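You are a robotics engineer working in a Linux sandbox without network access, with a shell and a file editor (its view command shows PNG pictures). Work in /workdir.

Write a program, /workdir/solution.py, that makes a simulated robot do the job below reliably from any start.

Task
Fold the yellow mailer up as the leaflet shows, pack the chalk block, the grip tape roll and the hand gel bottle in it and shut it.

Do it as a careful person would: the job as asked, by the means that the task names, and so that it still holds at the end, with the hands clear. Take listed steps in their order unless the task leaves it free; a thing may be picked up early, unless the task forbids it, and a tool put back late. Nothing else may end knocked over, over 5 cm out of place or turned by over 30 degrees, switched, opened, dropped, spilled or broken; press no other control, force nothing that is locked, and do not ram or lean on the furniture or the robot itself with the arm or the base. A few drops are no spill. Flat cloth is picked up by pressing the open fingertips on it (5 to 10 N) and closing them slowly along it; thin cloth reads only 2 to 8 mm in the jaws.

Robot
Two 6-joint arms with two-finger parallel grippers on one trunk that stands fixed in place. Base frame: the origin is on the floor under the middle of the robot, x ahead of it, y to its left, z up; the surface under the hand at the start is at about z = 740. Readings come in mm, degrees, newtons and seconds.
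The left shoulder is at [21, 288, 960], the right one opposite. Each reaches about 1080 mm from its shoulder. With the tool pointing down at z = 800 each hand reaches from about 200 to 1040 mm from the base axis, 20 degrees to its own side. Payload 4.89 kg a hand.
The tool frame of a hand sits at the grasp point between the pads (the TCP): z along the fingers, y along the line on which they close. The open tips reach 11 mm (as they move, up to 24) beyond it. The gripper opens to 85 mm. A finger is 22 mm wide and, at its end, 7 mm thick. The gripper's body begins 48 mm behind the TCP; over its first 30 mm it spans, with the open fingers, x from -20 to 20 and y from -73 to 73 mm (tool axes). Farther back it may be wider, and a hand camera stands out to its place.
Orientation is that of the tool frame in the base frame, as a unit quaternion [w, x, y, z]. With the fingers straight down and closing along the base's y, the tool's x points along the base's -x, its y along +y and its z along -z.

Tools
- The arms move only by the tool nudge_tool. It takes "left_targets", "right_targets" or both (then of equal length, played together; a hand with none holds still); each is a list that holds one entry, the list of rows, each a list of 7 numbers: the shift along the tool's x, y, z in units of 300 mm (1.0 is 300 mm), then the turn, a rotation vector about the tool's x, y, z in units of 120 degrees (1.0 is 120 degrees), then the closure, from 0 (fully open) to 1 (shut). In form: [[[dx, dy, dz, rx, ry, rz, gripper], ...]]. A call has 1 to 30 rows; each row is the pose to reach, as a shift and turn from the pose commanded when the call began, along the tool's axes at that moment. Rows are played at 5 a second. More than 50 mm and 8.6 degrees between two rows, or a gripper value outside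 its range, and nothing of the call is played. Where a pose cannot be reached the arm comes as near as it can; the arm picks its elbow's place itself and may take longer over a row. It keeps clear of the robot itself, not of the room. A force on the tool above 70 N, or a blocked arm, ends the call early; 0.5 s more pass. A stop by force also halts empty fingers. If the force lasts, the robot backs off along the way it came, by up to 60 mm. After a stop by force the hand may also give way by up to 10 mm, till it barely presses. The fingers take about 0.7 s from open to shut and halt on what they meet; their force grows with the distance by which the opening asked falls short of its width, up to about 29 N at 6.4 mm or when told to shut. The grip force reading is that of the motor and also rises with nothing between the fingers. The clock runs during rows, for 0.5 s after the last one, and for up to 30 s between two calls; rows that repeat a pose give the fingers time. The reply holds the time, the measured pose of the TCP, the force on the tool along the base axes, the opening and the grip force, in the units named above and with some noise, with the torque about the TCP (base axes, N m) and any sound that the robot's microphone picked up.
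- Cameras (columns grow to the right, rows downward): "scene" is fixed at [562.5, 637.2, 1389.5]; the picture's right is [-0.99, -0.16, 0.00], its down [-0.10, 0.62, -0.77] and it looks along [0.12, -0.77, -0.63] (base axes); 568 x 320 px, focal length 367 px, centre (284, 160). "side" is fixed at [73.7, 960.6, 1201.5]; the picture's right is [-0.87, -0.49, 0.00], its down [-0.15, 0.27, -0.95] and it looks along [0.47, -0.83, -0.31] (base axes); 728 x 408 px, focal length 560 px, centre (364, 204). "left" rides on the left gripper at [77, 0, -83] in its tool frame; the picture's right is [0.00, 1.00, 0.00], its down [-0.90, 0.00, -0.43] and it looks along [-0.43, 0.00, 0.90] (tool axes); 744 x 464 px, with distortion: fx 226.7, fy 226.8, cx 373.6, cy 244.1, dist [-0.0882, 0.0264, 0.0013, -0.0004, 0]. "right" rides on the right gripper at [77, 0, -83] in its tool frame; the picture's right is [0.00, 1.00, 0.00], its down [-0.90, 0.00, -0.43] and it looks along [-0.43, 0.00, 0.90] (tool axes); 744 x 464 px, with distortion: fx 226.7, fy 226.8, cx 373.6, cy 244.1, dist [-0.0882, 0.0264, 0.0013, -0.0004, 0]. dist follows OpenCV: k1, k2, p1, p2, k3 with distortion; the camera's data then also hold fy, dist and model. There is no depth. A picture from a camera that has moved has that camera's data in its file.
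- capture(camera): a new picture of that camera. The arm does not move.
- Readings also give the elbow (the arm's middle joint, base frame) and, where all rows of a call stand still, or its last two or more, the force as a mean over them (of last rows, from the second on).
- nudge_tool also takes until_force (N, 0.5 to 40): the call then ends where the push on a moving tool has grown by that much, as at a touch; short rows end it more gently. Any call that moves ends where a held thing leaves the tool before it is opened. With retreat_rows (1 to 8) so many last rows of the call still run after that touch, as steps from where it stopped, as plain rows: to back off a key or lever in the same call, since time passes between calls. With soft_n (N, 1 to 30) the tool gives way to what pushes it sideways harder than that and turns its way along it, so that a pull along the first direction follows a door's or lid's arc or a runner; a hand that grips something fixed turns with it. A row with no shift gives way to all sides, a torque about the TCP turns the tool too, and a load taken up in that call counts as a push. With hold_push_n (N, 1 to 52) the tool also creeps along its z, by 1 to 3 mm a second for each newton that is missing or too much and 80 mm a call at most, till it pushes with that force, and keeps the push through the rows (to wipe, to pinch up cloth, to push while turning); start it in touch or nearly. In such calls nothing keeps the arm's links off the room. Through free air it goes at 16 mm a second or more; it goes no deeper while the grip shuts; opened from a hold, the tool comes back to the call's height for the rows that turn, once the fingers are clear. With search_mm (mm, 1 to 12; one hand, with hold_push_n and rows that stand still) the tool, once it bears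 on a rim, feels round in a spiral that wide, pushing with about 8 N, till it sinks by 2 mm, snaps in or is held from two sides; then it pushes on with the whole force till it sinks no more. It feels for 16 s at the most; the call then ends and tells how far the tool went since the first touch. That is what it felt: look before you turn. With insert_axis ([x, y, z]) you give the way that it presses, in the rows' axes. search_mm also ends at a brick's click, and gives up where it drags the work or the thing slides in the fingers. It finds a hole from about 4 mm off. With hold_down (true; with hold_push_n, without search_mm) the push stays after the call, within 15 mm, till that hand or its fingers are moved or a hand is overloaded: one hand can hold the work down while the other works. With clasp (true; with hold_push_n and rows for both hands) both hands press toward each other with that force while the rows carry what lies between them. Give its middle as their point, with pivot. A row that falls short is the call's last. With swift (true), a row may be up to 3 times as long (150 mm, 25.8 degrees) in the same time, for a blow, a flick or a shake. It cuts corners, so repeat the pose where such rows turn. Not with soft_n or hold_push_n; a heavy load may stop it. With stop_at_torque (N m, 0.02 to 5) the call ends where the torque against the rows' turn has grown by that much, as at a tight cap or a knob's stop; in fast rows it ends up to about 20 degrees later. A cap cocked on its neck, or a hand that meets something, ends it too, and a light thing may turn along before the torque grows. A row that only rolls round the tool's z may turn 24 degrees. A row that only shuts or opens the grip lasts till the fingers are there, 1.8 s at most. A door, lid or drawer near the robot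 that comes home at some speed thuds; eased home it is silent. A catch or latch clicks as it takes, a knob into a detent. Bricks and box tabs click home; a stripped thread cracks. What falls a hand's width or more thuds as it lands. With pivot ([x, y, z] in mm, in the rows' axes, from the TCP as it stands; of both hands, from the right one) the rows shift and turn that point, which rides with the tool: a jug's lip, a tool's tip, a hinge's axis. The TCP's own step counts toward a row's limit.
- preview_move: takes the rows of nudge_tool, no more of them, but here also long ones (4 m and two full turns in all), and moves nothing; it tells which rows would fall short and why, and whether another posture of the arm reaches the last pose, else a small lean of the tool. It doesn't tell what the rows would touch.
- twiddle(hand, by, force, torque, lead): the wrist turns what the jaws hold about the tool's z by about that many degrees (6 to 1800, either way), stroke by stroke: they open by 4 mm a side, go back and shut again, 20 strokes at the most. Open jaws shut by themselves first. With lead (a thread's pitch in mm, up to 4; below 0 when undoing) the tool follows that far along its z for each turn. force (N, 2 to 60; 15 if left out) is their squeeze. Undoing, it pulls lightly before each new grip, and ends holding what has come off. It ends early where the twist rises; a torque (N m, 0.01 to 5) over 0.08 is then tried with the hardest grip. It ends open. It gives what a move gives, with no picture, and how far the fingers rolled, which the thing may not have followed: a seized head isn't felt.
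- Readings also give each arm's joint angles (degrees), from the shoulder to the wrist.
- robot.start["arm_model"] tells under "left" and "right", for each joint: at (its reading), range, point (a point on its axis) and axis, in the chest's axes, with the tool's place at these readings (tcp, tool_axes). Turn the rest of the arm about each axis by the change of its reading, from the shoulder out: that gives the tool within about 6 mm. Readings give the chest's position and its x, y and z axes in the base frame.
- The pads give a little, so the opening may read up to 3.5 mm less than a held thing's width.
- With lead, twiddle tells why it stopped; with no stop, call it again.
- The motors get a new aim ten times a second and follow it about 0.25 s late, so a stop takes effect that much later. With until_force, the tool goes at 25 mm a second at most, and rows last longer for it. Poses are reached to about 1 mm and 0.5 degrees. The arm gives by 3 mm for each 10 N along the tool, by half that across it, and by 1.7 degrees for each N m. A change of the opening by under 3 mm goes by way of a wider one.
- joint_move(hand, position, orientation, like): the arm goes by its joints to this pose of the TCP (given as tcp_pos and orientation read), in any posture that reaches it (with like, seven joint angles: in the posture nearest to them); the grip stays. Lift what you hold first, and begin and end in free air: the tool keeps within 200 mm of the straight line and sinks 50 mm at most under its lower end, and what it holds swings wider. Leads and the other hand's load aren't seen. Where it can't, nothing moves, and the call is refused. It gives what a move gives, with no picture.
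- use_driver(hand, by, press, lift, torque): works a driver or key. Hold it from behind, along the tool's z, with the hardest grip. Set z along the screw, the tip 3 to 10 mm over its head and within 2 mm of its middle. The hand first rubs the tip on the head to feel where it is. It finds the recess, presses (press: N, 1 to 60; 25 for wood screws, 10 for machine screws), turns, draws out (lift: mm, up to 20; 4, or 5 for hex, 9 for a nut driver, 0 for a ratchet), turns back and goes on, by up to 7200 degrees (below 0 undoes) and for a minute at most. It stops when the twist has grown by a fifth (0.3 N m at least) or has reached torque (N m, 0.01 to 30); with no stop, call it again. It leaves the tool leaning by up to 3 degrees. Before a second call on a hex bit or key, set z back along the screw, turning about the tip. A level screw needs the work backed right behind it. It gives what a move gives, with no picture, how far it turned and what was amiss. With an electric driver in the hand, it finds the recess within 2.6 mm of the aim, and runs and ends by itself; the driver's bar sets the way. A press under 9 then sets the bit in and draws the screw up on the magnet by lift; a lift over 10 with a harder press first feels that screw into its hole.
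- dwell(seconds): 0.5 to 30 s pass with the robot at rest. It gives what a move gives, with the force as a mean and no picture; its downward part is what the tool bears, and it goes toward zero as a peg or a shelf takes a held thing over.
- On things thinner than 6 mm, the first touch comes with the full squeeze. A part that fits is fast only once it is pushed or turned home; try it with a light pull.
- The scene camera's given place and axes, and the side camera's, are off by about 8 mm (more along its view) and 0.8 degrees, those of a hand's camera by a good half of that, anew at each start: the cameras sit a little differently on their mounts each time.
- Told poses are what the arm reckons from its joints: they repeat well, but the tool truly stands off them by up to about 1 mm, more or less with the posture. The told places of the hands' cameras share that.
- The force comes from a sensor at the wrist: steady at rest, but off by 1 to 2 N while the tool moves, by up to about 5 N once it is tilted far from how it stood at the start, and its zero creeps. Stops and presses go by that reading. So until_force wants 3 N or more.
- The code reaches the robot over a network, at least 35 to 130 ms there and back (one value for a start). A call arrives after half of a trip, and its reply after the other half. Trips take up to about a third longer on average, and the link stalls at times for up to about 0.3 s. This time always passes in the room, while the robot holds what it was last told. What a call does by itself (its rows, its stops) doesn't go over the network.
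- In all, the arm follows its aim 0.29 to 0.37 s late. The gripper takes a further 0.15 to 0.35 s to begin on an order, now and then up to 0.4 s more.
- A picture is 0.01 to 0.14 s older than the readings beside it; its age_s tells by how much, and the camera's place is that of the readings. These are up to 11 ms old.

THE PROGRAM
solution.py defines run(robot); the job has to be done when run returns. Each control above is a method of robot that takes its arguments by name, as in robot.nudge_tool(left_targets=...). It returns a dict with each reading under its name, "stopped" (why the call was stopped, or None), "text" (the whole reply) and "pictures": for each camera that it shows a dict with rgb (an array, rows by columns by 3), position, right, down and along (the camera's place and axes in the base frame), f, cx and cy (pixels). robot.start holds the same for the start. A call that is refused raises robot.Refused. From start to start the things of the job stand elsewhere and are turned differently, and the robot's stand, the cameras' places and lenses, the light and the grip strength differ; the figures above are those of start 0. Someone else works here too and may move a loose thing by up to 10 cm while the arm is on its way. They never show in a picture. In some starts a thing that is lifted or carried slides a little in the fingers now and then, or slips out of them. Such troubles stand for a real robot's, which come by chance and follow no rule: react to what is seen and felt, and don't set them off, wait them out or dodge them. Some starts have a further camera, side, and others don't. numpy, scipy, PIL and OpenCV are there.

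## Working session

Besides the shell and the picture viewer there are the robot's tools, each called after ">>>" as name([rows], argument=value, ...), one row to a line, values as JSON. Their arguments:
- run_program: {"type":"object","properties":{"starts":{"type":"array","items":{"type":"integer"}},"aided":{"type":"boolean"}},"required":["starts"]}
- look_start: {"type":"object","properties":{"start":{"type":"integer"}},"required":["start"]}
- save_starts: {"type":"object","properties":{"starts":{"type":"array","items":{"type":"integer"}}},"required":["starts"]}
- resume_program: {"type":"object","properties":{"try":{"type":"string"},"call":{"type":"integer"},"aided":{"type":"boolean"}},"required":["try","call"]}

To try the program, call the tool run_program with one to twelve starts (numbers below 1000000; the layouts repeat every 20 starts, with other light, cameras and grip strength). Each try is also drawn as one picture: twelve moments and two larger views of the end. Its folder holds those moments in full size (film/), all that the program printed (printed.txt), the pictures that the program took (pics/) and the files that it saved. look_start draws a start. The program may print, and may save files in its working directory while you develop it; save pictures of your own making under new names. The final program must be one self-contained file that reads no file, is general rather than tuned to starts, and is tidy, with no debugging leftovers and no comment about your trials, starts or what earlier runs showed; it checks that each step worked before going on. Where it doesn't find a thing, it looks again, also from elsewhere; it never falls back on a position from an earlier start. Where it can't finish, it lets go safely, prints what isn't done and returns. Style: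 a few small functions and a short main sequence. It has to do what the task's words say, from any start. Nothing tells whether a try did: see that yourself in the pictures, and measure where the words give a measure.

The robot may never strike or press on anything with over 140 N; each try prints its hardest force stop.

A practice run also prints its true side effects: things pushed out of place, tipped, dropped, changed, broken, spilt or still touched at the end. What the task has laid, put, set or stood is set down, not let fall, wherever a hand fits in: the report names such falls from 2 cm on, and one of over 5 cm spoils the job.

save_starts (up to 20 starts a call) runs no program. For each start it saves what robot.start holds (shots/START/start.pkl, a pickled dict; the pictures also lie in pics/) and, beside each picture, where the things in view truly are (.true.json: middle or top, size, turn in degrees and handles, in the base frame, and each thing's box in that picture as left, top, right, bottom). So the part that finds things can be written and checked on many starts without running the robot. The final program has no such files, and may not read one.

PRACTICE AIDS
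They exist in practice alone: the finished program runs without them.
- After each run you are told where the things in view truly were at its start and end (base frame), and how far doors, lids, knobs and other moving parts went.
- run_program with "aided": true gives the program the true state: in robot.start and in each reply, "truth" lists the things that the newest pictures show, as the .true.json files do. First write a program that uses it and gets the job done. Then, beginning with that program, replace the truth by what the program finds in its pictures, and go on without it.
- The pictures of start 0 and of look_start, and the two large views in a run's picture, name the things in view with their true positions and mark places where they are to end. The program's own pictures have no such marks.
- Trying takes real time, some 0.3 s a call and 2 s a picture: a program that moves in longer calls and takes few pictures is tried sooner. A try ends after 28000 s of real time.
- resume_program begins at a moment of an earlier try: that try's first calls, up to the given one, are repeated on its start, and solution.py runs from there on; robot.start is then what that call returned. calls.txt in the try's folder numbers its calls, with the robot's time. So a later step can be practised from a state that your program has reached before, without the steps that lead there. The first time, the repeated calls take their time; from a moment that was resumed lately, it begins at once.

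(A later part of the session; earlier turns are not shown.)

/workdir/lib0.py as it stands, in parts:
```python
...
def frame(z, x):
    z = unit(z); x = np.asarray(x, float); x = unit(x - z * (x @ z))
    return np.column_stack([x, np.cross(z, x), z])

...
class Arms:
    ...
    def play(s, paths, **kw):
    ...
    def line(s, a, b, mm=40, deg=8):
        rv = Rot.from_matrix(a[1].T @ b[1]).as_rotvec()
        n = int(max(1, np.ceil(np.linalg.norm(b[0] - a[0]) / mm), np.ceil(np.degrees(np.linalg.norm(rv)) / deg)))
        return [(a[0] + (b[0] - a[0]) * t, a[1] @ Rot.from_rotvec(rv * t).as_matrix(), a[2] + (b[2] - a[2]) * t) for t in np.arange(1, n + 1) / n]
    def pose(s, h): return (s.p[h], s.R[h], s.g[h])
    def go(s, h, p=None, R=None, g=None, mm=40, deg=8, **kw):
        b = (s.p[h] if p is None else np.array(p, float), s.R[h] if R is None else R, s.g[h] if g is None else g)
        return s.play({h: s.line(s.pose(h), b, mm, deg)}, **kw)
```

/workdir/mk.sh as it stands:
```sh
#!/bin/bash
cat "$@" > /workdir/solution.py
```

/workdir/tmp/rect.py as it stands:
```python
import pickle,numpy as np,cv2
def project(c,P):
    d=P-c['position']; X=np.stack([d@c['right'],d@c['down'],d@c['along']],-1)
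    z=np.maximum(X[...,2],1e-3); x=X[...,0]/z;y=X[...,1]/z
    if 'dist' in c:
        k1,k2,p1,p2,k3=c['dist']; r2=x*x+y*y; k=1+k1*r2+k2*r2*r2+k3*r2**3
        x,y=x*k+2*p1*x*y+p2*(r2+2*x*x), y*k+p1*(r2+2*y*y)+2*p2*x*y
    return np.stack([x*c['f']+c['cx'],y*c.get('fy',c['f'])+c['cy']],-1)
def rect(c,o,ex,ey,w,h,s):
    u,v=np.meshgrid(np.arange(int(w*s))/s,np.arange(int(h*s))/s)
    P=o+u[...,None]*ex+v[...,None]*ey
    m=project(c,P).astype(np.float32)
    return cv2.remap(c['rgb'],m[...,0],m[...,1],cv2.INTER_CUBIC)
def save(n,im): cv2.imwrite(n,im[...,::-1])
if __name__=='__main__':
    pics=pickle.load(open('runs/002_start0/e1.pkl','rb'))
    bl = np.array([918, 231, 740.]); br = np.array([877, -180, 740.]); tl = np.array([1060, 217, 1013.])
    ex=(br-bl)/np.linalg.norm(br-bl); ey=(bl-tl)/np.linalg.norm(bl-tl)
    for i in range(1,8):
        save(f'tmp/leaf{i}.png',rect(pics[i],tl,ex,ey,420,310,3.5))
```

View /workdir/tmp/leaf3.png

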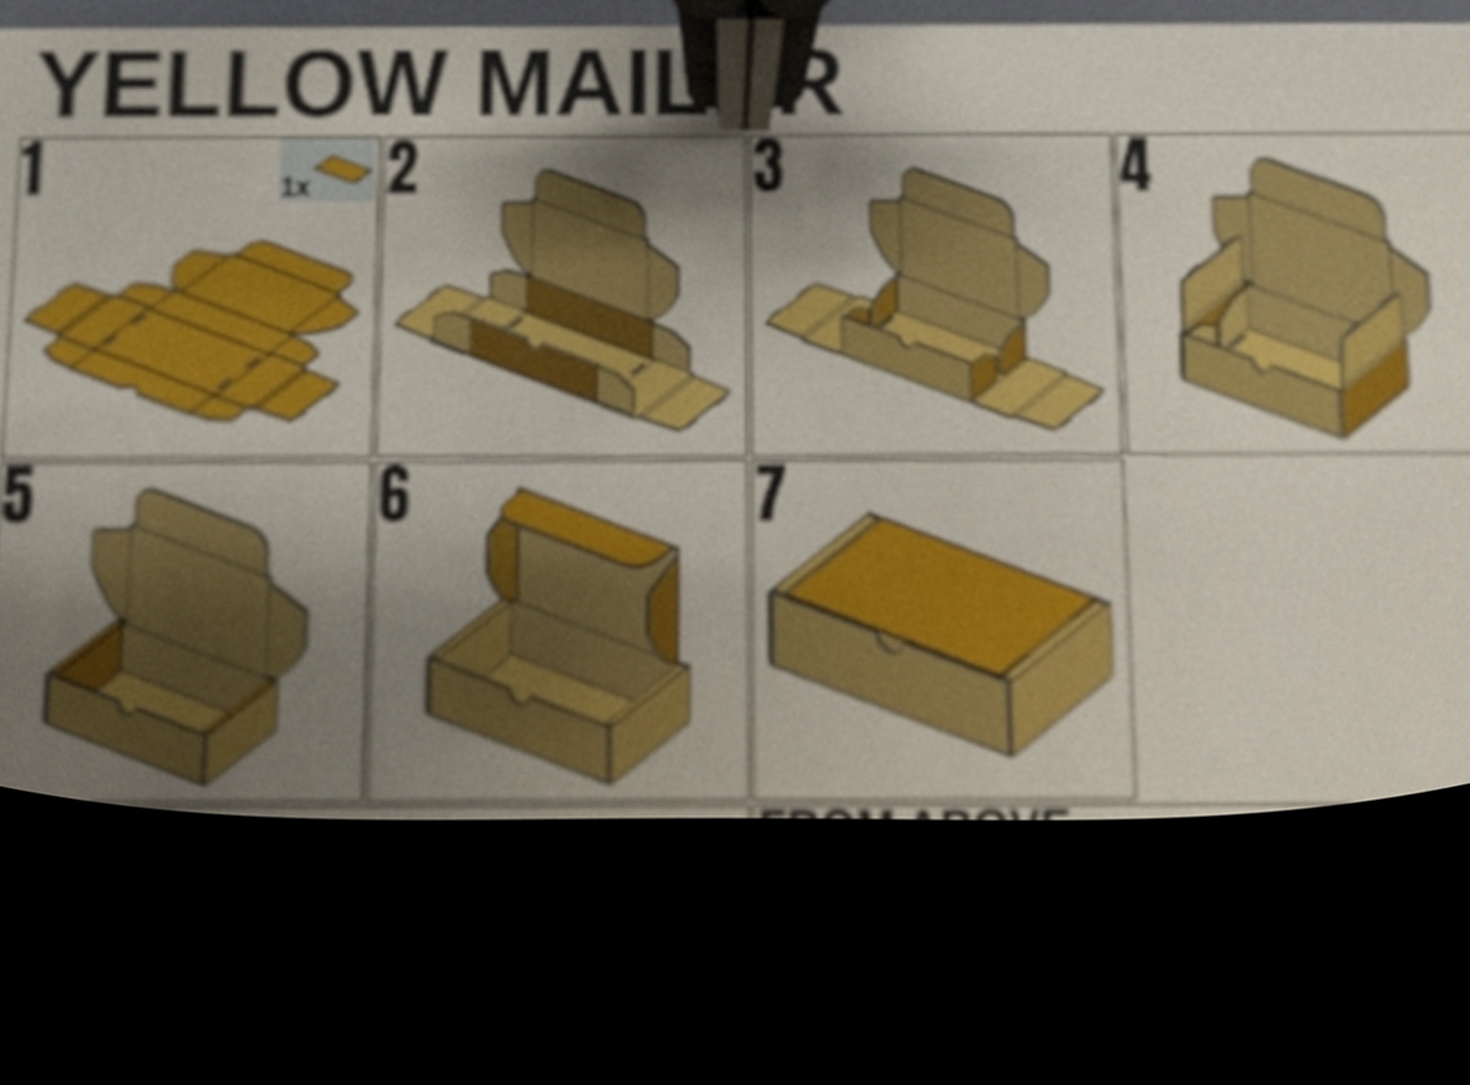

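View /workdir/tmp/leaf6.png

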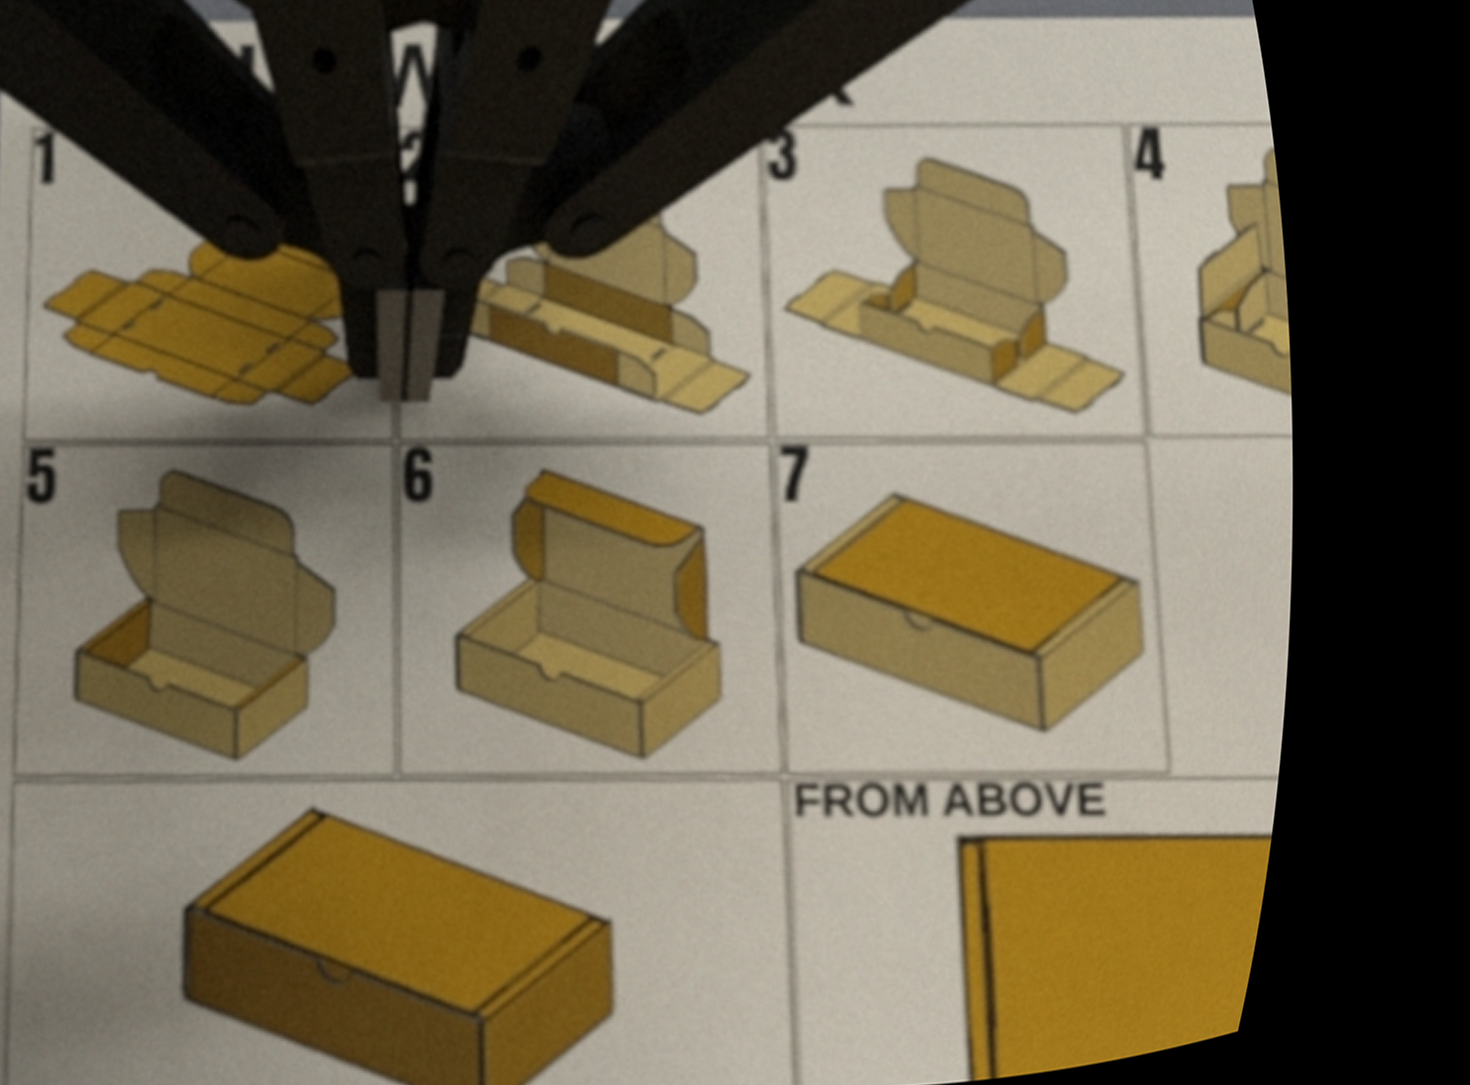

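```bash
cd /workdir; cat > tmp/r2.py <<'E'
import sys; sys.path.insert(0,'tmp')
from rect import *
pics=pickle.load(open('runs/002_start0/e1.pkl','rb'))
a=np.radians(57.3); ex=np.array([np.cos(a),np.sin(a),0]); ey=np.array([-np.sin(a),np.cos(a),0]); c=np.array([641,-12,743.])
S=3
def grid(im,x0,y1,S):
    im=im.copy()
    for x in range(-220,221,20):
        for y in range(-120,290,20):
            cv2.circle(im,(int((x-x0)*S),int((y1-y)*S)),2 if (x%100 or y%100) else 4,(0,0,255),-1)
    return im
for i in range(8,15):
    im=rect(pics[i],c-230*ex+290*ey,ex,-ey,460,420,S)
    im=np.clip((im.astype(float)-60)*1.7+60,0,255).astype(np.uint8)
    save(f'tmp/bl{i}.png',grid(im,-230,290,S))
E
python3 tmp/r2.py
```

```text
(no output)
```

View /workdir/tmp/bl9.png

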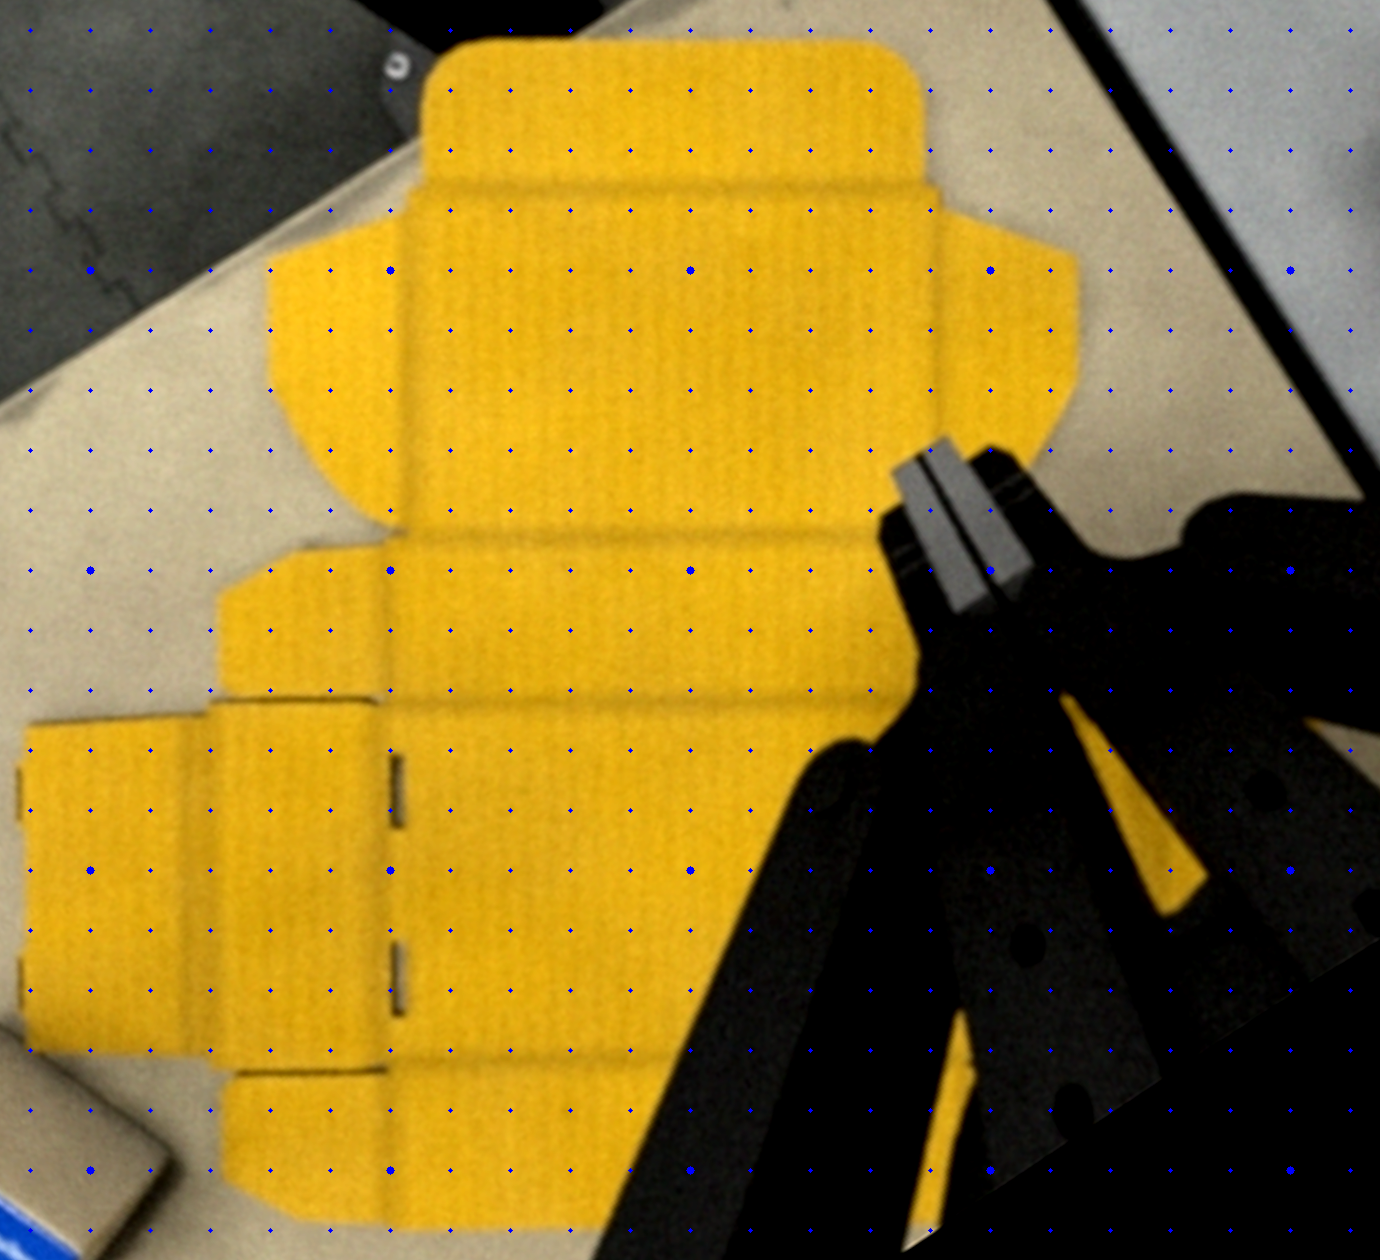

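View /workdir/tmp/bl11.png

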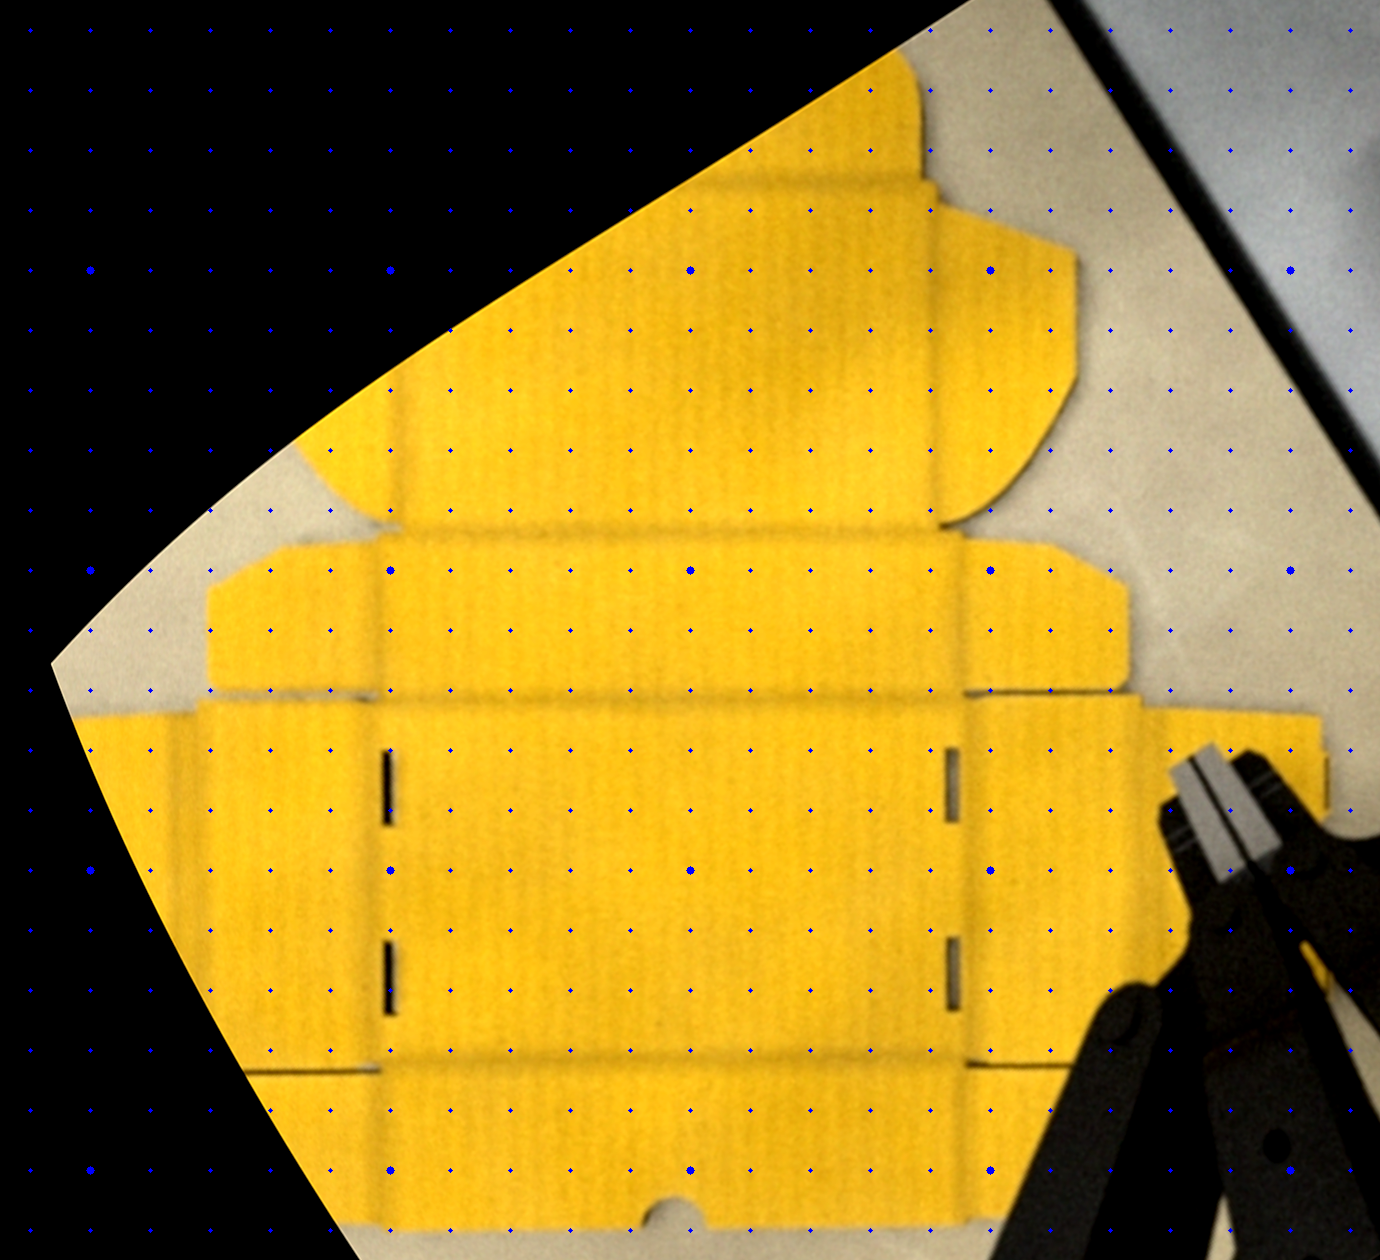

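```bash
cd /workdir
cat > dbg.py <<'E'
def truth(r):
    t = r.get('truth')
    if isinstance(t, dict): t = t.get('things', t)
    return {x['name'].replace('yellow mailer ', ''): x for x in (t or [])}

def mailer_pose(T):
    m = T['yellow mailer']; return np.array(m['centre'][:2], float), m['yaw']

def angles(r):
    return {k: round(v['now']) for k, v in truth(r).items() if 'now' in v and abs(v['now']) > 0.6}
E
cat > e2.py <<'E'
def run(robot):
    A = Arms(robot)
    print(type(robot.start['truth']))
    T = truth(robot.start); c, yaw = mailer_pose(T)
    a = np.radians(yaw); M = np.array([[np.cos(a), -np.sin(a), 0], [np.sin(a), np.cos(a), 0], [0, 0, 1]]); O = np.array([c[0], c[1], 740.])
    W = lambda *p: O + M @ np.array(p, float)
    def rep(tag, h='right'):
        r = A.last
        print(tag, 'tcp', (M.T @ (np.array(r[h + '_tcp_pos']) - O)).round(1), 'cmd', (M.T @ (A.p[h] - O)).round(1), 'F', (M.T @ np.array(r.get(h + '_mean force', r[h + '_wrist_force']))).round(1), angles(r), truth(r).get('yellow mailer', {}).get('centre'), r['stopped'])
    s, co = np.sin(np.radians(30)), np.cos(np.radians(30))
    RL = M @ frame([s, 0, -co], [-1, 0, 0])
    RR = M @ frame([0, 0, -1], [0, -1, 0])
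    A.play({'left': A.line(A.pose('left'), (W(-50, 10, 40) - 24 * RL[:, 2], RL, 1.0)), 'right': A.line(A.pose('right'), (W(60, -140, 150), RR, 1.0))})
    print(A.last['text'])
    A.go('left', W(-50, 10, 15) - 24 * RL[:, 2]); rep('L', 'left')
    A.go('left', W(-50, 10, -5) - 24 * RL[:, 2], mm=2, until_force=8); rep('L', 'left'); print(A.last['text'])
    A.last = robot.dwell(seconds=0.5); rep('L', 'left')
    A.go('right', W(60, -132, 34)); rep('R')
    for z in (28, 26, 25, 24, 23, 22, 21):
        A.play({'right': [(W(60, -132, z), RR, 1.0)] * 4}); rep('Rz')
        f = A.last['right_mean force'][2]
        if abs(f) > 4: break
    z0 = z + abs(f) * 0.3 + 0.3
    print('z0', z0)
    for y in (-128, -126, -125, -124, -123, -122):
        A.play({'right': [(W(60, y, z0), RR, 1.0)] * 4}); rep('Ry')
        f = M.T @ A.last['right_mean force']
        if abs(f[1]) > 4: break
    r0 = -59 - (y + 11)
    print('r0', r0)
    robot.capture(camera='side')
    def arc(th, r): 
        t = np.radians(th); return (W(60, -59 - r * np.cos(t) - 11, z0 + r * np.sin(t)), RR, 1.0)
    prev = 0
    for th in (5, 10, 20, 40):
        A.play({'right': [arc(t, r0) for t in np.linspace(prev, th, 4)[1:]] + [arc(th, r0)] * 3}); prev = th
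        rep('arc%d' % th)
    r = robot.capture(camera='side'); print(angles(r))
    for top in (60, 90, 110, 130, 150):
        A.play({'right': [arc(t, 40) for t in np.arange(40, top + 1, 10)] + [arc(top, 40)] * 3}); rep('to%d' % top)
        r = robot.capture(camera='scene'); print(angles(r))
        A.play({'right': [arc(t, 40) for t in np.arange(top, 29, -10)] + [arc(25, 70)] * 3}); rep('back')
        r = robot.capture(camera='scene'); print(angles(r))
        A.last = robot.dwell(seconds=5); rep('later')
E
./mk.sh lib0.py dbg.py e2.py
```

```text
(no output)
```

>>> run_program(starts=[16], aided=true)

```text
start 16: the program ran to its end; ended at 94 s after 48 calls; force stops 0; side effects: kit box is still touched; picture: runs/003_start16/film.png
truly, at the start (base frame, mm): yellow mailer middle [622.0, 41.0, 741.0], turned -72.0 degrees; chalk block middle [578.0, -194.0, 755.0], turned -34.0 degrees; yellow mailer inside top [625.0, 42.0, 743.0], turned -72.0 degrees; grip tape roll middle [786.0, -278.0, 752.0], turned -42.0 degrees; hand gel bottle middle [683.0, -254.0, 751.0], turned 128.0 degrees; vinyl hand weight middle [594.0, -440.0, 764.0], turned 0.0 degrees; vinyl hand weight middle [682.0, -440.0, 761.0], turned 0.0 degrees; vinyl hand weight middle [506.0, -440.0, 761.0], turned 0.0 degrees; vinyl hand weight middle [770.0, -440.0, 764.0], turned 0.0 degrees; yellow mailer left wall top middle [574.0, 190.0, 741.0], turned to 0.0 degrees (shut 90.0, open 0.0); yellow mailer left front ear middle [504.0, 130.0, 741.0], turned to -0.0 degrees (shut 90.0, open 0.0); yellow mailer left outer wall middle [584.0, 161.0, 741.0], turned to -0.0 degrees (shut 90.0, open 0.0); yellow mailer left inner wall middle [565.0, 219.0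, 741.0], turned to 0.0 degrees (shut 90.0, open 0.0); thumb nut middle [638.0, -554.0, 749.0], turned -90.0 degrees; thumb nut middle [550.0, -554.0, 749.0], turned -90.0 degrees; yellow mailer left back ear middle [666.0, 182.0, 741.0], turned to 0.0 degrees (shut 90.0, open 0.0)
truly, at the end (base frame, mm): yellow mailer middle [626.0, 41.0, 741.0], turned -72.0 degrees; chalk block middle [578.0, -194.0, 755.0], turned -34.0 degrees; yellow mailer inside top [630.0, 42.0, 743.0], turned -72.0 degrees; grip tape roll middle [786.0, -278.0, 752.0], turned -42.0 degrees; hand gel bottle middle [683.0, -254.0, 751.0], turned 128.0 degrees; yellow mailer left outer wall middle [586.0, 161.0, 742.0], turned to 0.0 degrees (shut 90.0, open 0.0); yellow mailer front wall middle [544.0, 14.0, 742.0], turned to 0.0 degrees (shut 90.0, open 0.0); yellow mailer right front ear middle [583.0, -100.0, 742.0], turned to -0.0 degrees (shut 90.0, open 0.0); yellow mailer left wall top middle [577.0, 190.0, 742.0], turned to -0.0 degrees (shut 90.0, open 0.0); yellow mailer left back ear middle [669.0, 183.0, 742.0], turned to 0.0 degrees (shut 90.0, open 0.0); yellow mailer back wall middle [708.0, 68.0, 741.0], turned to -0.0 degrees (shut 90.0, open 0.0); yellow mailer left front ear middle [507.0, 129.0, 742.0], turned to -0.0 degrees (shut 90.0, open 0.0); yellow mailer left inner wall middle [567.0, 219.0, 742.0], turned to -0.0 degrees (shut 90.0, open 0.0); yellow mailer right outer wall middle [665.0, -78.0, 741.0], turned to -0.0 degrees (shut 90.0, open 0.0); yellow mailer left lid wing middle [756.0, 197.0, 741.0], turned to 0.0 degrees (shut 90.0, open 0.0); yellow mailer right wall top middle [675.0, -108.0, 741.0], turned to -0.0 degrees (shut 90.0, open 0.0)
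truly, parts that move: yellow mailer left wall top turns from 90 (shut) to 0 (open) degrees: 0 at the start, 0 to 0 on the way, -0 at the end; yellow mailer left front ear turns from 90 (shut) to 0 (open) degrees: -0 at the start, -0 to -0 on the way, -0 at the end; yellow mailer left outer wall turns from 90 (shut) to 0 (open) degrees: -0 at the start, -0 to -0 on the way, 0 at the end; yellow mailer left inner wall turns from 90 (shut) to 0 (open) degrees: 0 at the start, 0 to 0 on the way, -0 at the end; yellow mailer left back ear turns from 90 (shut) to 0 (open) degrees: 0 at the start, 0 to 0 on the way, 0 at the end; yellow mailer back wall turns from 90 (shut) to 0 (open) degrees: -0 at the start, -0 to -0 on the way, -0 at the end; yellow mailer front wall turns from 90 (shut) to 0 (open) degrees: 0 at the start, 0 to 0 on the way, 0 at the end; yellow mailer right front ear turns from 90 (shut) to 0 (open) degrees: -0 at the start, -0 to -0 on the way, -0 at the end
.  -126.    24.1] F [-0.5 -0.   0.6] {} [622.0, 41.0, 741.0] None
Ry tcp [  58.9 -125.6   23.8] cmd [  60.  -125.    24.1] F [-0.3 -0.5  0.1] {} [622.0, 41.0, 741.0] None
Ry tcp [  59.4 -124.3   23.7] cmd [  60.  -124.    24.1] F [0.1 0.1 0.3] {} [623.0, 41.0, 741.0] None
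Ry tcp [  58.8 -123.1   24.1] cmd [  60.  -123.    24.1] F [0.5 0.4 0.9] {} [624.0, 41.0, 741.0] None
Ry tcp [  59.5 -122.    24.2] cmd [  60.  -122.    24.1] F [0.5 0.3 0.4] {} [625.0, 42.0, 741.0] None
r0 52
arc5 tcp [  59.5 -122.    28.2] cmd [  60.  -121.8   28.7] F [0.5 1.3 0.4] {} [625.0, 42.0, 741.0] None
arc10 tcp [  59.6 -122.1   32.4] cmd [  60.  -121.2   33.2] F [-0.1  0.3  0.4] {} [625.0, 42.0, 741.0] None
arc20 tcp [  59.5 -119.1   41.4] cmd [  60.  -118.9   41.9] F [-0.4  0.9 -0.2] {} [625.0, 42.0, 741.0] None
arc40 tcp [  59.8 -110.4   57.5] cmd [  60.  -109.8   57.6] F [0.5 0.8 0.8] {} [625.0, 42.0, 741.0] None
{}
to60 tcp [ 59.7 -90.8  58.5] cmd [ 60.  -90.   58.8] F [0.1 1.5 0.3] {} [625.0, 42.0, 741.0] None
{}
back tcp [  59.7 -134.3   53.5] cmd [  60.  -133.4   53.7] F [0.  0.1 0.1] {} [625.0, 41.0, 741.0] None
{}
later tcp [  59.7 -134.2   53.5] cmd [  60.  -133.4   53.7] F [0.4 1.  0.3] {} [625.0, 41.0, 741.0] None
to90 tcp [ 59.6 -70.6  63.5] cmd [ 60.  -70.   64.1] F [-0.1  1.   0.4] {} [625.0, 41.0, 741.0] None
{}
back tcp [  59.7 -133.9   53.2] cmd [  60.  -133.4   53.7] F [-0.1  0.6  0.3] {} [625.0, 41.0, 741.0] None
{}
later tcp [  59.7 -133.8   53.1] cmd [  60.  -133.4   53.7] F [0.1 1.1 0.2] {} [625.0, 41.0, 741.0] None
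to110 tcp [ 59.  -56.6  61.1] cmd [ 60.  -56.3  61.7] F [0.2 0.4 0.5] {} [625.0, 41.0, 741.0] None
{}
back tcp [  59.6 -133.7   53.1] cmd [  60.  -133.4   53.7] F [-0.   0.6  0.2] {} [625.0, 41.0, 741.0] None
{}
later tcp [  59.7 -133.7   53.1] cmd [  60.  -133.4   53.7] F [ 0.6  1.1 -0.2] {} [625.0, 41.0, 741.0] None
to130 tcp [ 59.3 -44.5  53.8] cmd [ 60.  -44.3  54.8] F [0.4 1.  0.1] {} [625.0, 41.0, 741.0] None
{}
back tcp [  59.6 -134.1   52.8] cmd [  60.  -133.4   53.7] F [-0.1  0.   0.3] {} [626.0, 41.0, 741.0] None
{}
later tcp [  59.6 -134.    52.9] cmd [  60.  -133.4   53.7] F [0.3 0.4 0.3] {} [626.0, 41.0, 741.0] None
to150 tcp [ 59.7 -36.   43.6] cmd [ 60.  -35.4  44.1] F [-0.5  0.7  0.4] {} [626.0, 41.0, 741.0] None
{}
back tcp [  59.1 -133.6   53. ] cmd [  60.  -133.4   53.7] F [0.1 0.2 0.1] {} [626.0, 41.0, 741.0] None
{}
later tcp [  59.2 -133.5   52.9] cmd [  60.  -133.4   53.7] F [-0.1  1.2  0.4] {} [626.0, 41.0, 741.0] None
```

```bash
cd /workdir; head -80 runs/003_start16/printed.txt
```

```text
<class 'list'>
t: 2.8
left_tcp_pos: [612.2, 103.1, 801.2]
left_orientation: [0.208, 0.567, 0.783, -0.151]
left_wrist_force: [-0.1, 0.6, 0.5]
left_ft_torque: [-0.06, -0.02, 0.0]
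left_grip_width: 0.0
left_grasp_force: 18.9
left_joint angles: [7.5, 32.6, 0.0, 114.9, 161.5, 63.5, -61.0]
left_elbow: [285.9, 383.0, 1318.1]
right_tcp_pos: [506.9, -58.9, 889.5]
right_orientation: [-0.001, -0.157, 0.988, 0.0]
right_wrist_force: [1.5, 0.2, 0.1]
right_ft_torque: [-0.01, 0.21, 0.01]
right_grip_width: 0.0
right_grasp_force: 18.0
right_joint angles: [25.4, 19.4, 0.0, 106.4, 125.6, 90.0, 7.3]
right_elbow: [185.2, -353.1, 1361.0]
left joints allow a turn about the tool's z of: [110.0, -230.0]
right joints allow a turn about the tool's z of: [160.0, -180.0]
chest position: [0.0, 0.0, 959.9]
chest axes: [[1.0, 0.0, 0.0], [0.0, 1.0, 0.0], [0.0, 0.0, 1.0]]
L tcp [-61.9  10.   36.2] cmd [-62.   10.   35.8] F [-0.4  0.7  0.1] {} [622.0, 41.0, 741.0] None
STOP stopped in row 7 (left hand): the force on the tool changed by as much as was asked; the commanded pose now lies on the row's line, as far along as the tool got
L tcp [-61.2  10.2  29.5] cmd [-61.2  10.2  29.5] F [-0.6  0.8  1. ] {} [622.0, 41.0, 741.0] stopped in row 7 (left hand): the force on the tool changed by as much as was asked; the commanded pose now lies on the row's line, as far along as the tool got
t: 5.7
left_tcp_pos: [612.8, 102.4, 769.5]
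left_orientation: [0.209, 0.566, 0.783, -0.15]
left_wrist_force: [0.6, 0.8, 1.0]
left_ft_torque: [-0.11, 0.0, -0.03]
left_grip_width: 0.0
left_grasp_force: 13.8
left_joint angles: [7.6, 36.8, 0.0, 115.0, 165.8, 63.4, -60.8]
left_elbow: [311.2, 380.1, 1300.0]
right_tcp_pos: [507.1, -59.6, 889.4]
right_orientation: [-0.001, -0.157, 0.988, 0.002]
right_wrist_force: [0.5, 1.0, 1.2]
right_ft_torque: [-0.13, 0.09, 0.0]
right_grip_width: 0.0
right_grasp_force: 18.2
right_joint angles: [25.3, 19.3, 0.0, 106.4, 125.7, 89.8, 7.2]
right_elbow: [183.8, -354.2, 1360.9]
left joints allow a turn about the tool's z of: [110.0, -230.0]
chest position: [0.0, 0.0, 959.9]
chest axes: [[1.0, 0.0, 0.0], [0.0, 1.0, 0.0], [0.0, 0.0, 1.0]]
stopped in row 7 (left hand): the force on the tool changed by as much as was asked; the commanded pose now lies on the row's line, as far along as the tool got
L tcp [-61.2  10.2  29.5] cmd [-61.2  10.2  29.5] F [-0.7  0.7  1.4] {} [622.0, 41.0, 741.0] None
R tcp [  59.6 -132.2   33.5] cmd [  60. -132.   34.] F [-0.2  0.7 -0.1] {} [622.0, 41.0, 741.0] None
Rz tcp [  59.4 -132.4   27.5] cmd [  60. -132.   28.] F [0.  0.8 0.6] {} [622.0, 41.0, 741.0] None
Rz tcp [  59.2 -132.1   25.4] cmd [  60. -132.   26.] F [0.2 0.5 1.2] {} [622.0, 41.0, 741.0] None
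Rz tcp [  59.6 -132.5   24.3] cmd [  60. -132.   25.] F [0.3 0.4 1.4] {} [622.0, 41.0, 741.0] None
Rz tcp [  59.6 -132.4   23.8] cmd [  60. -132.   24.] F [0.5 0.4 2.5] {} [622.0, 41.0, 741.0] None
Rz tcp [  59.6 -132.4   23.8] cmd [  60. -132.   23.] F [0.5 0.2 3.7] {} [622.0, 41.0, 741.0] None
Rz tcp [  59.3 -132.3   23.8] cmd [  60. -132.   22.] F [ 0.6 -0.6  6.1] {} [622.0, 41.0, 741.0] None
z0 24.136
Ry tcp [  59.6 -128.6   24. ] cmd [  60.  -128.    24.1] F [-0.6 -0.4  1.4] {} [622.0, 41.0, 741.0] None
Ry tcp [  59.5 -126.6   24. ] cmd [  60.  -126.    24.1] F [-0.5 -0.   0.6] {} [622.0, 41.0, 741.0] None
Ry tcp [  58.9 -125.6   23.8] cmd [  60.  -125.    24.1] F [-0.3 -0.5  0.1] {} [622.0, 41.0, 741.0] None
Ry tcp [  59.4 -124.3   23.7] cmd [  60.  -124.    24.1] F [0.1 0.1 0.3] {} [623.0, 41.0, 741.0] None
Ry tcp [  58.8 -123.1   24.1] cmd [  60.  -123.    24.1] F [0.5 0.4 0.9] {} [624.0, 41.0, 741.0] None
Ry tcp [  59.5 -122.    24.2] cmd [  60.  -122.    24.1] F [0.5 0.3 0.4] {} [625.0, 42.0, 741.0] None
r0 52
arc5 tcp [  59.5 -122.    28.2] cmd [  60.  -121.8   28.7] F [0.5 1.3 0.4] {} [625.0, 42.0, 741.0] None
arc10 tcp [  59.6 -122.1   32.4] cmd [  60.  -121.2   33.2] F [-0.1  0.3  0.4] {} [625.0, 42.0, 741.0] None
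arc20 tcp [  59.5 -119.1   41.4] cmd [  60.  -118.9   41.9] F [-0.4  0.9 -0.2] {} [625.0, 42.0, 741.0] None
arc40 tcp [  59.8 -110.4   57.5] cmd [  60.  -109.8   57.6] F [0.5 0.8 0.8] {} [625.0, 42.0, 741.0] None
{}
to60 tcp [ 59.7 -90.8  58.5] cmd [ 60.  -90.   58.8] F [0.1 1.5 0.3] {} [625.0, 42.0, 741.0] None
{}
back tcp [  59.7 -134.3   53.5] cmd [  60.  -133.4   53.7] F [0.  0.1 0.1] {} [625.0, 41.0, 741.0] None
{}
later tcp [  59.7 -134.2   53.5] cmd [  60.  -133.4   53.7] F [0.4 1.  0.3] {} [625.0, 41.0, 741.0] None
to90 tcp [ 59.6 -70.6  63.5] cmd [ 60.  -70.   64.1] F [-0.1  1.   0.4] {} [625.0, 41.0, 741.0] None
{}
back tcp [  59.7 -133.9   53.2] cmd [  60.  -133.4   53.7] F [-0.1  0.6  0.3] {} [625.0, 41.0, 741.0] None
{}
later tcp [  59.7 -133.8   53.1] cmd [  60.  -133.4   53.7] F [0.1 1.1 0.2] {} [625.0, 41.0, 741.0] None
to110 tcp [ 59.  -56.6  61.1] cmd [ 60.  -56.3  61.7] F [0.2 0.4 0.5] {} [625.0, 41.0, 741.0] None
{}
back tcp [  59.6 -133.7   53.1] cmd [  60.  -133.4   53.7] F [-0.   0.6  0.2] {} [625.0, 41.0, 741.0] None
```

View /workdir/runs/003_start16/film.png

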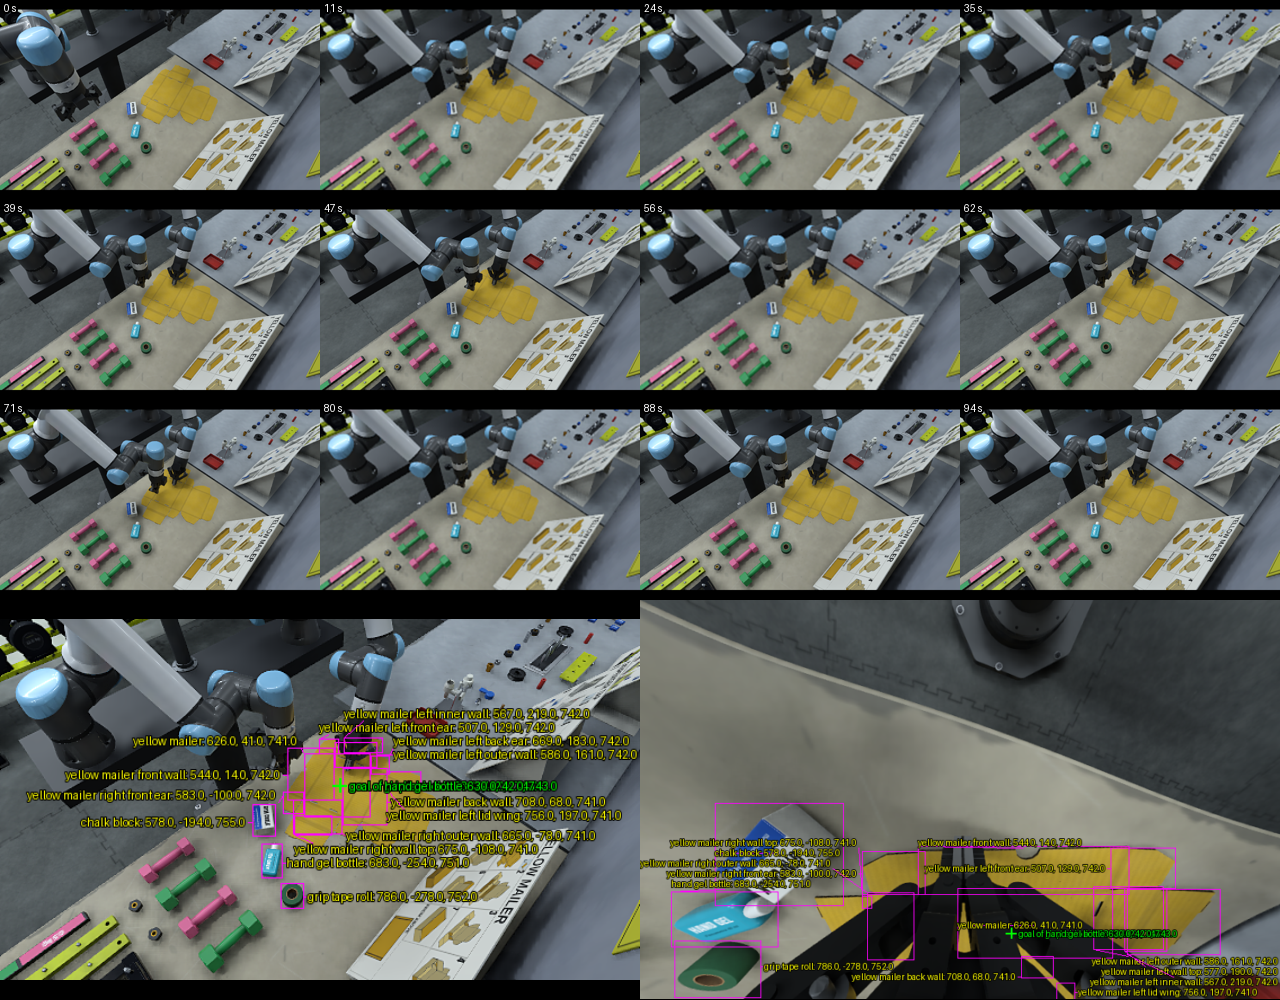

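```bash
cd /workdir; cat >> dbg.py <<'E'

import builtins
_log = open('log.txt', 'w')
def print(*a, **k):
    builtins.print(*a, **k, file=_log, flush=True)
E
python3 - <<'E'
s=open('e2.py').read()
s=s.replace("    print(A.last['text'])\n","").replace("; print(A.last['text'])","")
s=s.replace("    A.last = robot.dwell(seconds=0.5); rep('L', 'left')","    A.go('left', A.p['left']-[0,0,7]); A.last = robot.dwell(seconds=0.5); rep('L', 'left')")
s=s.replace("for z in (28, 26, 25, 24, 23, 22, 21):","for z in (22,):").replace("z0 = z + abs(f) * 0.3 + 0.3","z0 = 24.5")
s=s.replace("(-128, -126, -125, -124, -123, -122)","(-126, -125, -124, -123, -122, -121)")
s=s.replace("dwell(seconds=5)","dwell(seconds=3)").replace("        r = robot.capture(camera='scene'); print(angles(r))\n","")
s=s.replace("r = robot.capture(camera='side'); print(angles(r))","A.last = robot.capture(camera='scene'); rep('cap')")
open('e2.py','w').write(s)
E
./mk.sh lib0.py dbg.py e2.py
```

```text
(no output)
```

>>> run_program(starts=[16], aided=true)

```text
start 16: the program crashed; ended at 25 s after 17 calls; force stops 0; side effects: kit box is still touched; picture: runs/004_start16/film.png
truly, at the start (base frame, mm): yellow mailer middle [622.0, 41.0, 741.0], turned -72.0 degrees; chalk block middle [578.0, -194.0, 755.0], turned -34.0 degrees; yellow mailer inside top [625.0, 42.0, 743.0], turned -72.0 degrees; grip tape roll middle [786.0, -278.0, 752.0], turned -42.0 degrees; hand gel bottle middle [683.0, -254.0, 751.0], turned 128.0 degrees; vinyl hand weight middle [594.0, -440.0, 764.0], turned 0.0 degrees; vinyl hand weight middle [682.0, -440.0, 761.0], turned 0.0 degrees; vinyl hand weight middle [506.0, -440.0, 761.0], turned 0.0 degrees; vinyl hand weight middle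 [770.0, -440.0, 764.0], turned 0.0 degrees; yellow mailer left wall top middle [574.0, 190.0, 741.0], turned to 0.0 degrees (shut 90.0, open 0.0); yellow mailer left front ear middle [504.0, 130.0, 741.0], turned to -0.0 degrees (shut 90.0, open 0.0); yellow mailer left outer wall middle [584.0, 161.0, 741.0], turned to -0.0 degrees (shut 90.0, open 0.0); yellow mailer left inner wall middle [565.0, 219.0, 741.0], turned to 0.0 degrees (shut 90.0, open 0.0); thumb nut middle [638.0, -554.0, 749.0], turned -90.0 degrees; thumb nut middle [550.0, -554.0, 749.0], turned -90.0 degrees; yellow mailer left back ear middle [666.0, 182.0, 741.0], turned to 0.0 degrees (shut 90.0, open 0.0)
truly, at the end (base frame, mm): yellow mailer middle [623.0, 41.0, 741.0], turned -72.0 degrees; chalk block middle [578.0, -194.0, 755.0], turned -34.0 degrees; yellow mailer inside top [627.0, 42.0, 743.0], turned -72.0 degrees; grip tape roll middle [786.0, -278.0, 752.0], turned -42.0 degrees; hand gel bottle middle [683.0, -254.0, 751.0], turned 128.0 degrees; yellow mailer left outer wall middle [584.0, 161.0, 741.0], turned to 0.0 degrees (shut 90.0, open 0.0); yellow mailer front wall middle [542.0, 14.0, 742.0], turned to 1.0 degrees (shut 90.0, open 0.0); yellow mailer right front ear middle [581.0, -101.0, 742.0], turned to 0.0 degrees (shut 90.0, open 0.0); yellow mailer left wall top middle [574.0, 190.0, 742.0], turned to -0.0 degrees (shut 90.0, open 0.0); yellow mailer left back ear middle [666.0, 183.0, 741.0], turned to 0.0 degrees (shut 90.0, open 0.0); yellow mailer back wall middle [706.0, 69.0, 741.0], turned to 0.0 degrees (shut 90.0, open 0.0); yellow mailer left front ear middle [504.0, 129.0, 742.0], turned to 0.0 degrees (shut 90.0, open 0.0); yellow mailer left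 inner wall middle [564.0, 219.0, 742.0], turned to -0.0 degrees (shut 90.0, open 0.0); yellow mailer right outer wall middle [663.0, -78.0, 741.0], turned to 0.0 degrees (shut 90.0, open 0.0); yellow mailer right wall top middle [673.0, -108.0, 742.0], turned to -0.0 degrees (shut 90.0, open 0.0); yellow mailer left lid wing middle [754.0, 197.0, 741.0], turned to 0.0 degrees (shut 90.0, open 0.0)
truly, parts that move: yellow mailer left wall top turns from 90 (shut) to 0 (open) degrees: 0 at the start, 0 to 0 on the way, -0 at the end; yellow mailer left front ear turns from 90 (shut) to 0 (open) degrees: -0 at the start, -0 to -0 on the way, 0 at the end; yellow mailer left outer wall turns from 90 (shut) to 0 (open) degrees: -0 at the start, -0 to -0 on the way, 0 at the end; yellow mailer left inner wall turns from 90 (shut) to 0 (open) degrees: 0 at the start, 0 to 0 on the way, -0 at the end; yellow mailer left back ear turns from 90 (shut) to 0 (open) degrees: 0 at the start, 0 to 0 on the way, 0 at the end; yellow mailer back wall turns from 90 (shut) to 0 (open) degrees: -0 at the start, -0 to -0 on the way, 0 at the end; yellow mailer front wall turns from 90 (shut) to 0 (open) degrees: 0 at the start, 0 to 3.1 on the way, 1 at the end; yellow mailer right front ear turns from 90 (shut) to 0 (open) degrees: -0 at the start, -0 to -0 on the way, 0 at the end
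Traceback (most recent call last):
  File "solution.py", line 97, in run
    A.last = robot.capture(camera='scene'); rep('cap')
                                            ~~~^^^^^^^
  File "solution.py", line 69, in rep
    print(tag, 'tcp', (M.T @ (np.array(r[h + '_tcp_pos']) - O)).round(1), 'cmd', (M.T @ (A.p[h] - O)).round(1), 'F', (M.T @ np.array(r.get(h + '_mean force', r[h + '_wrist_force']))).round(1), angles(r), truth(r).get('yellow mailer', {}).get('centre'), r['stopped'])
                                       ~^^^^^^^^^^^^^^^^
KeyError: 'right_tcp_pos'
```

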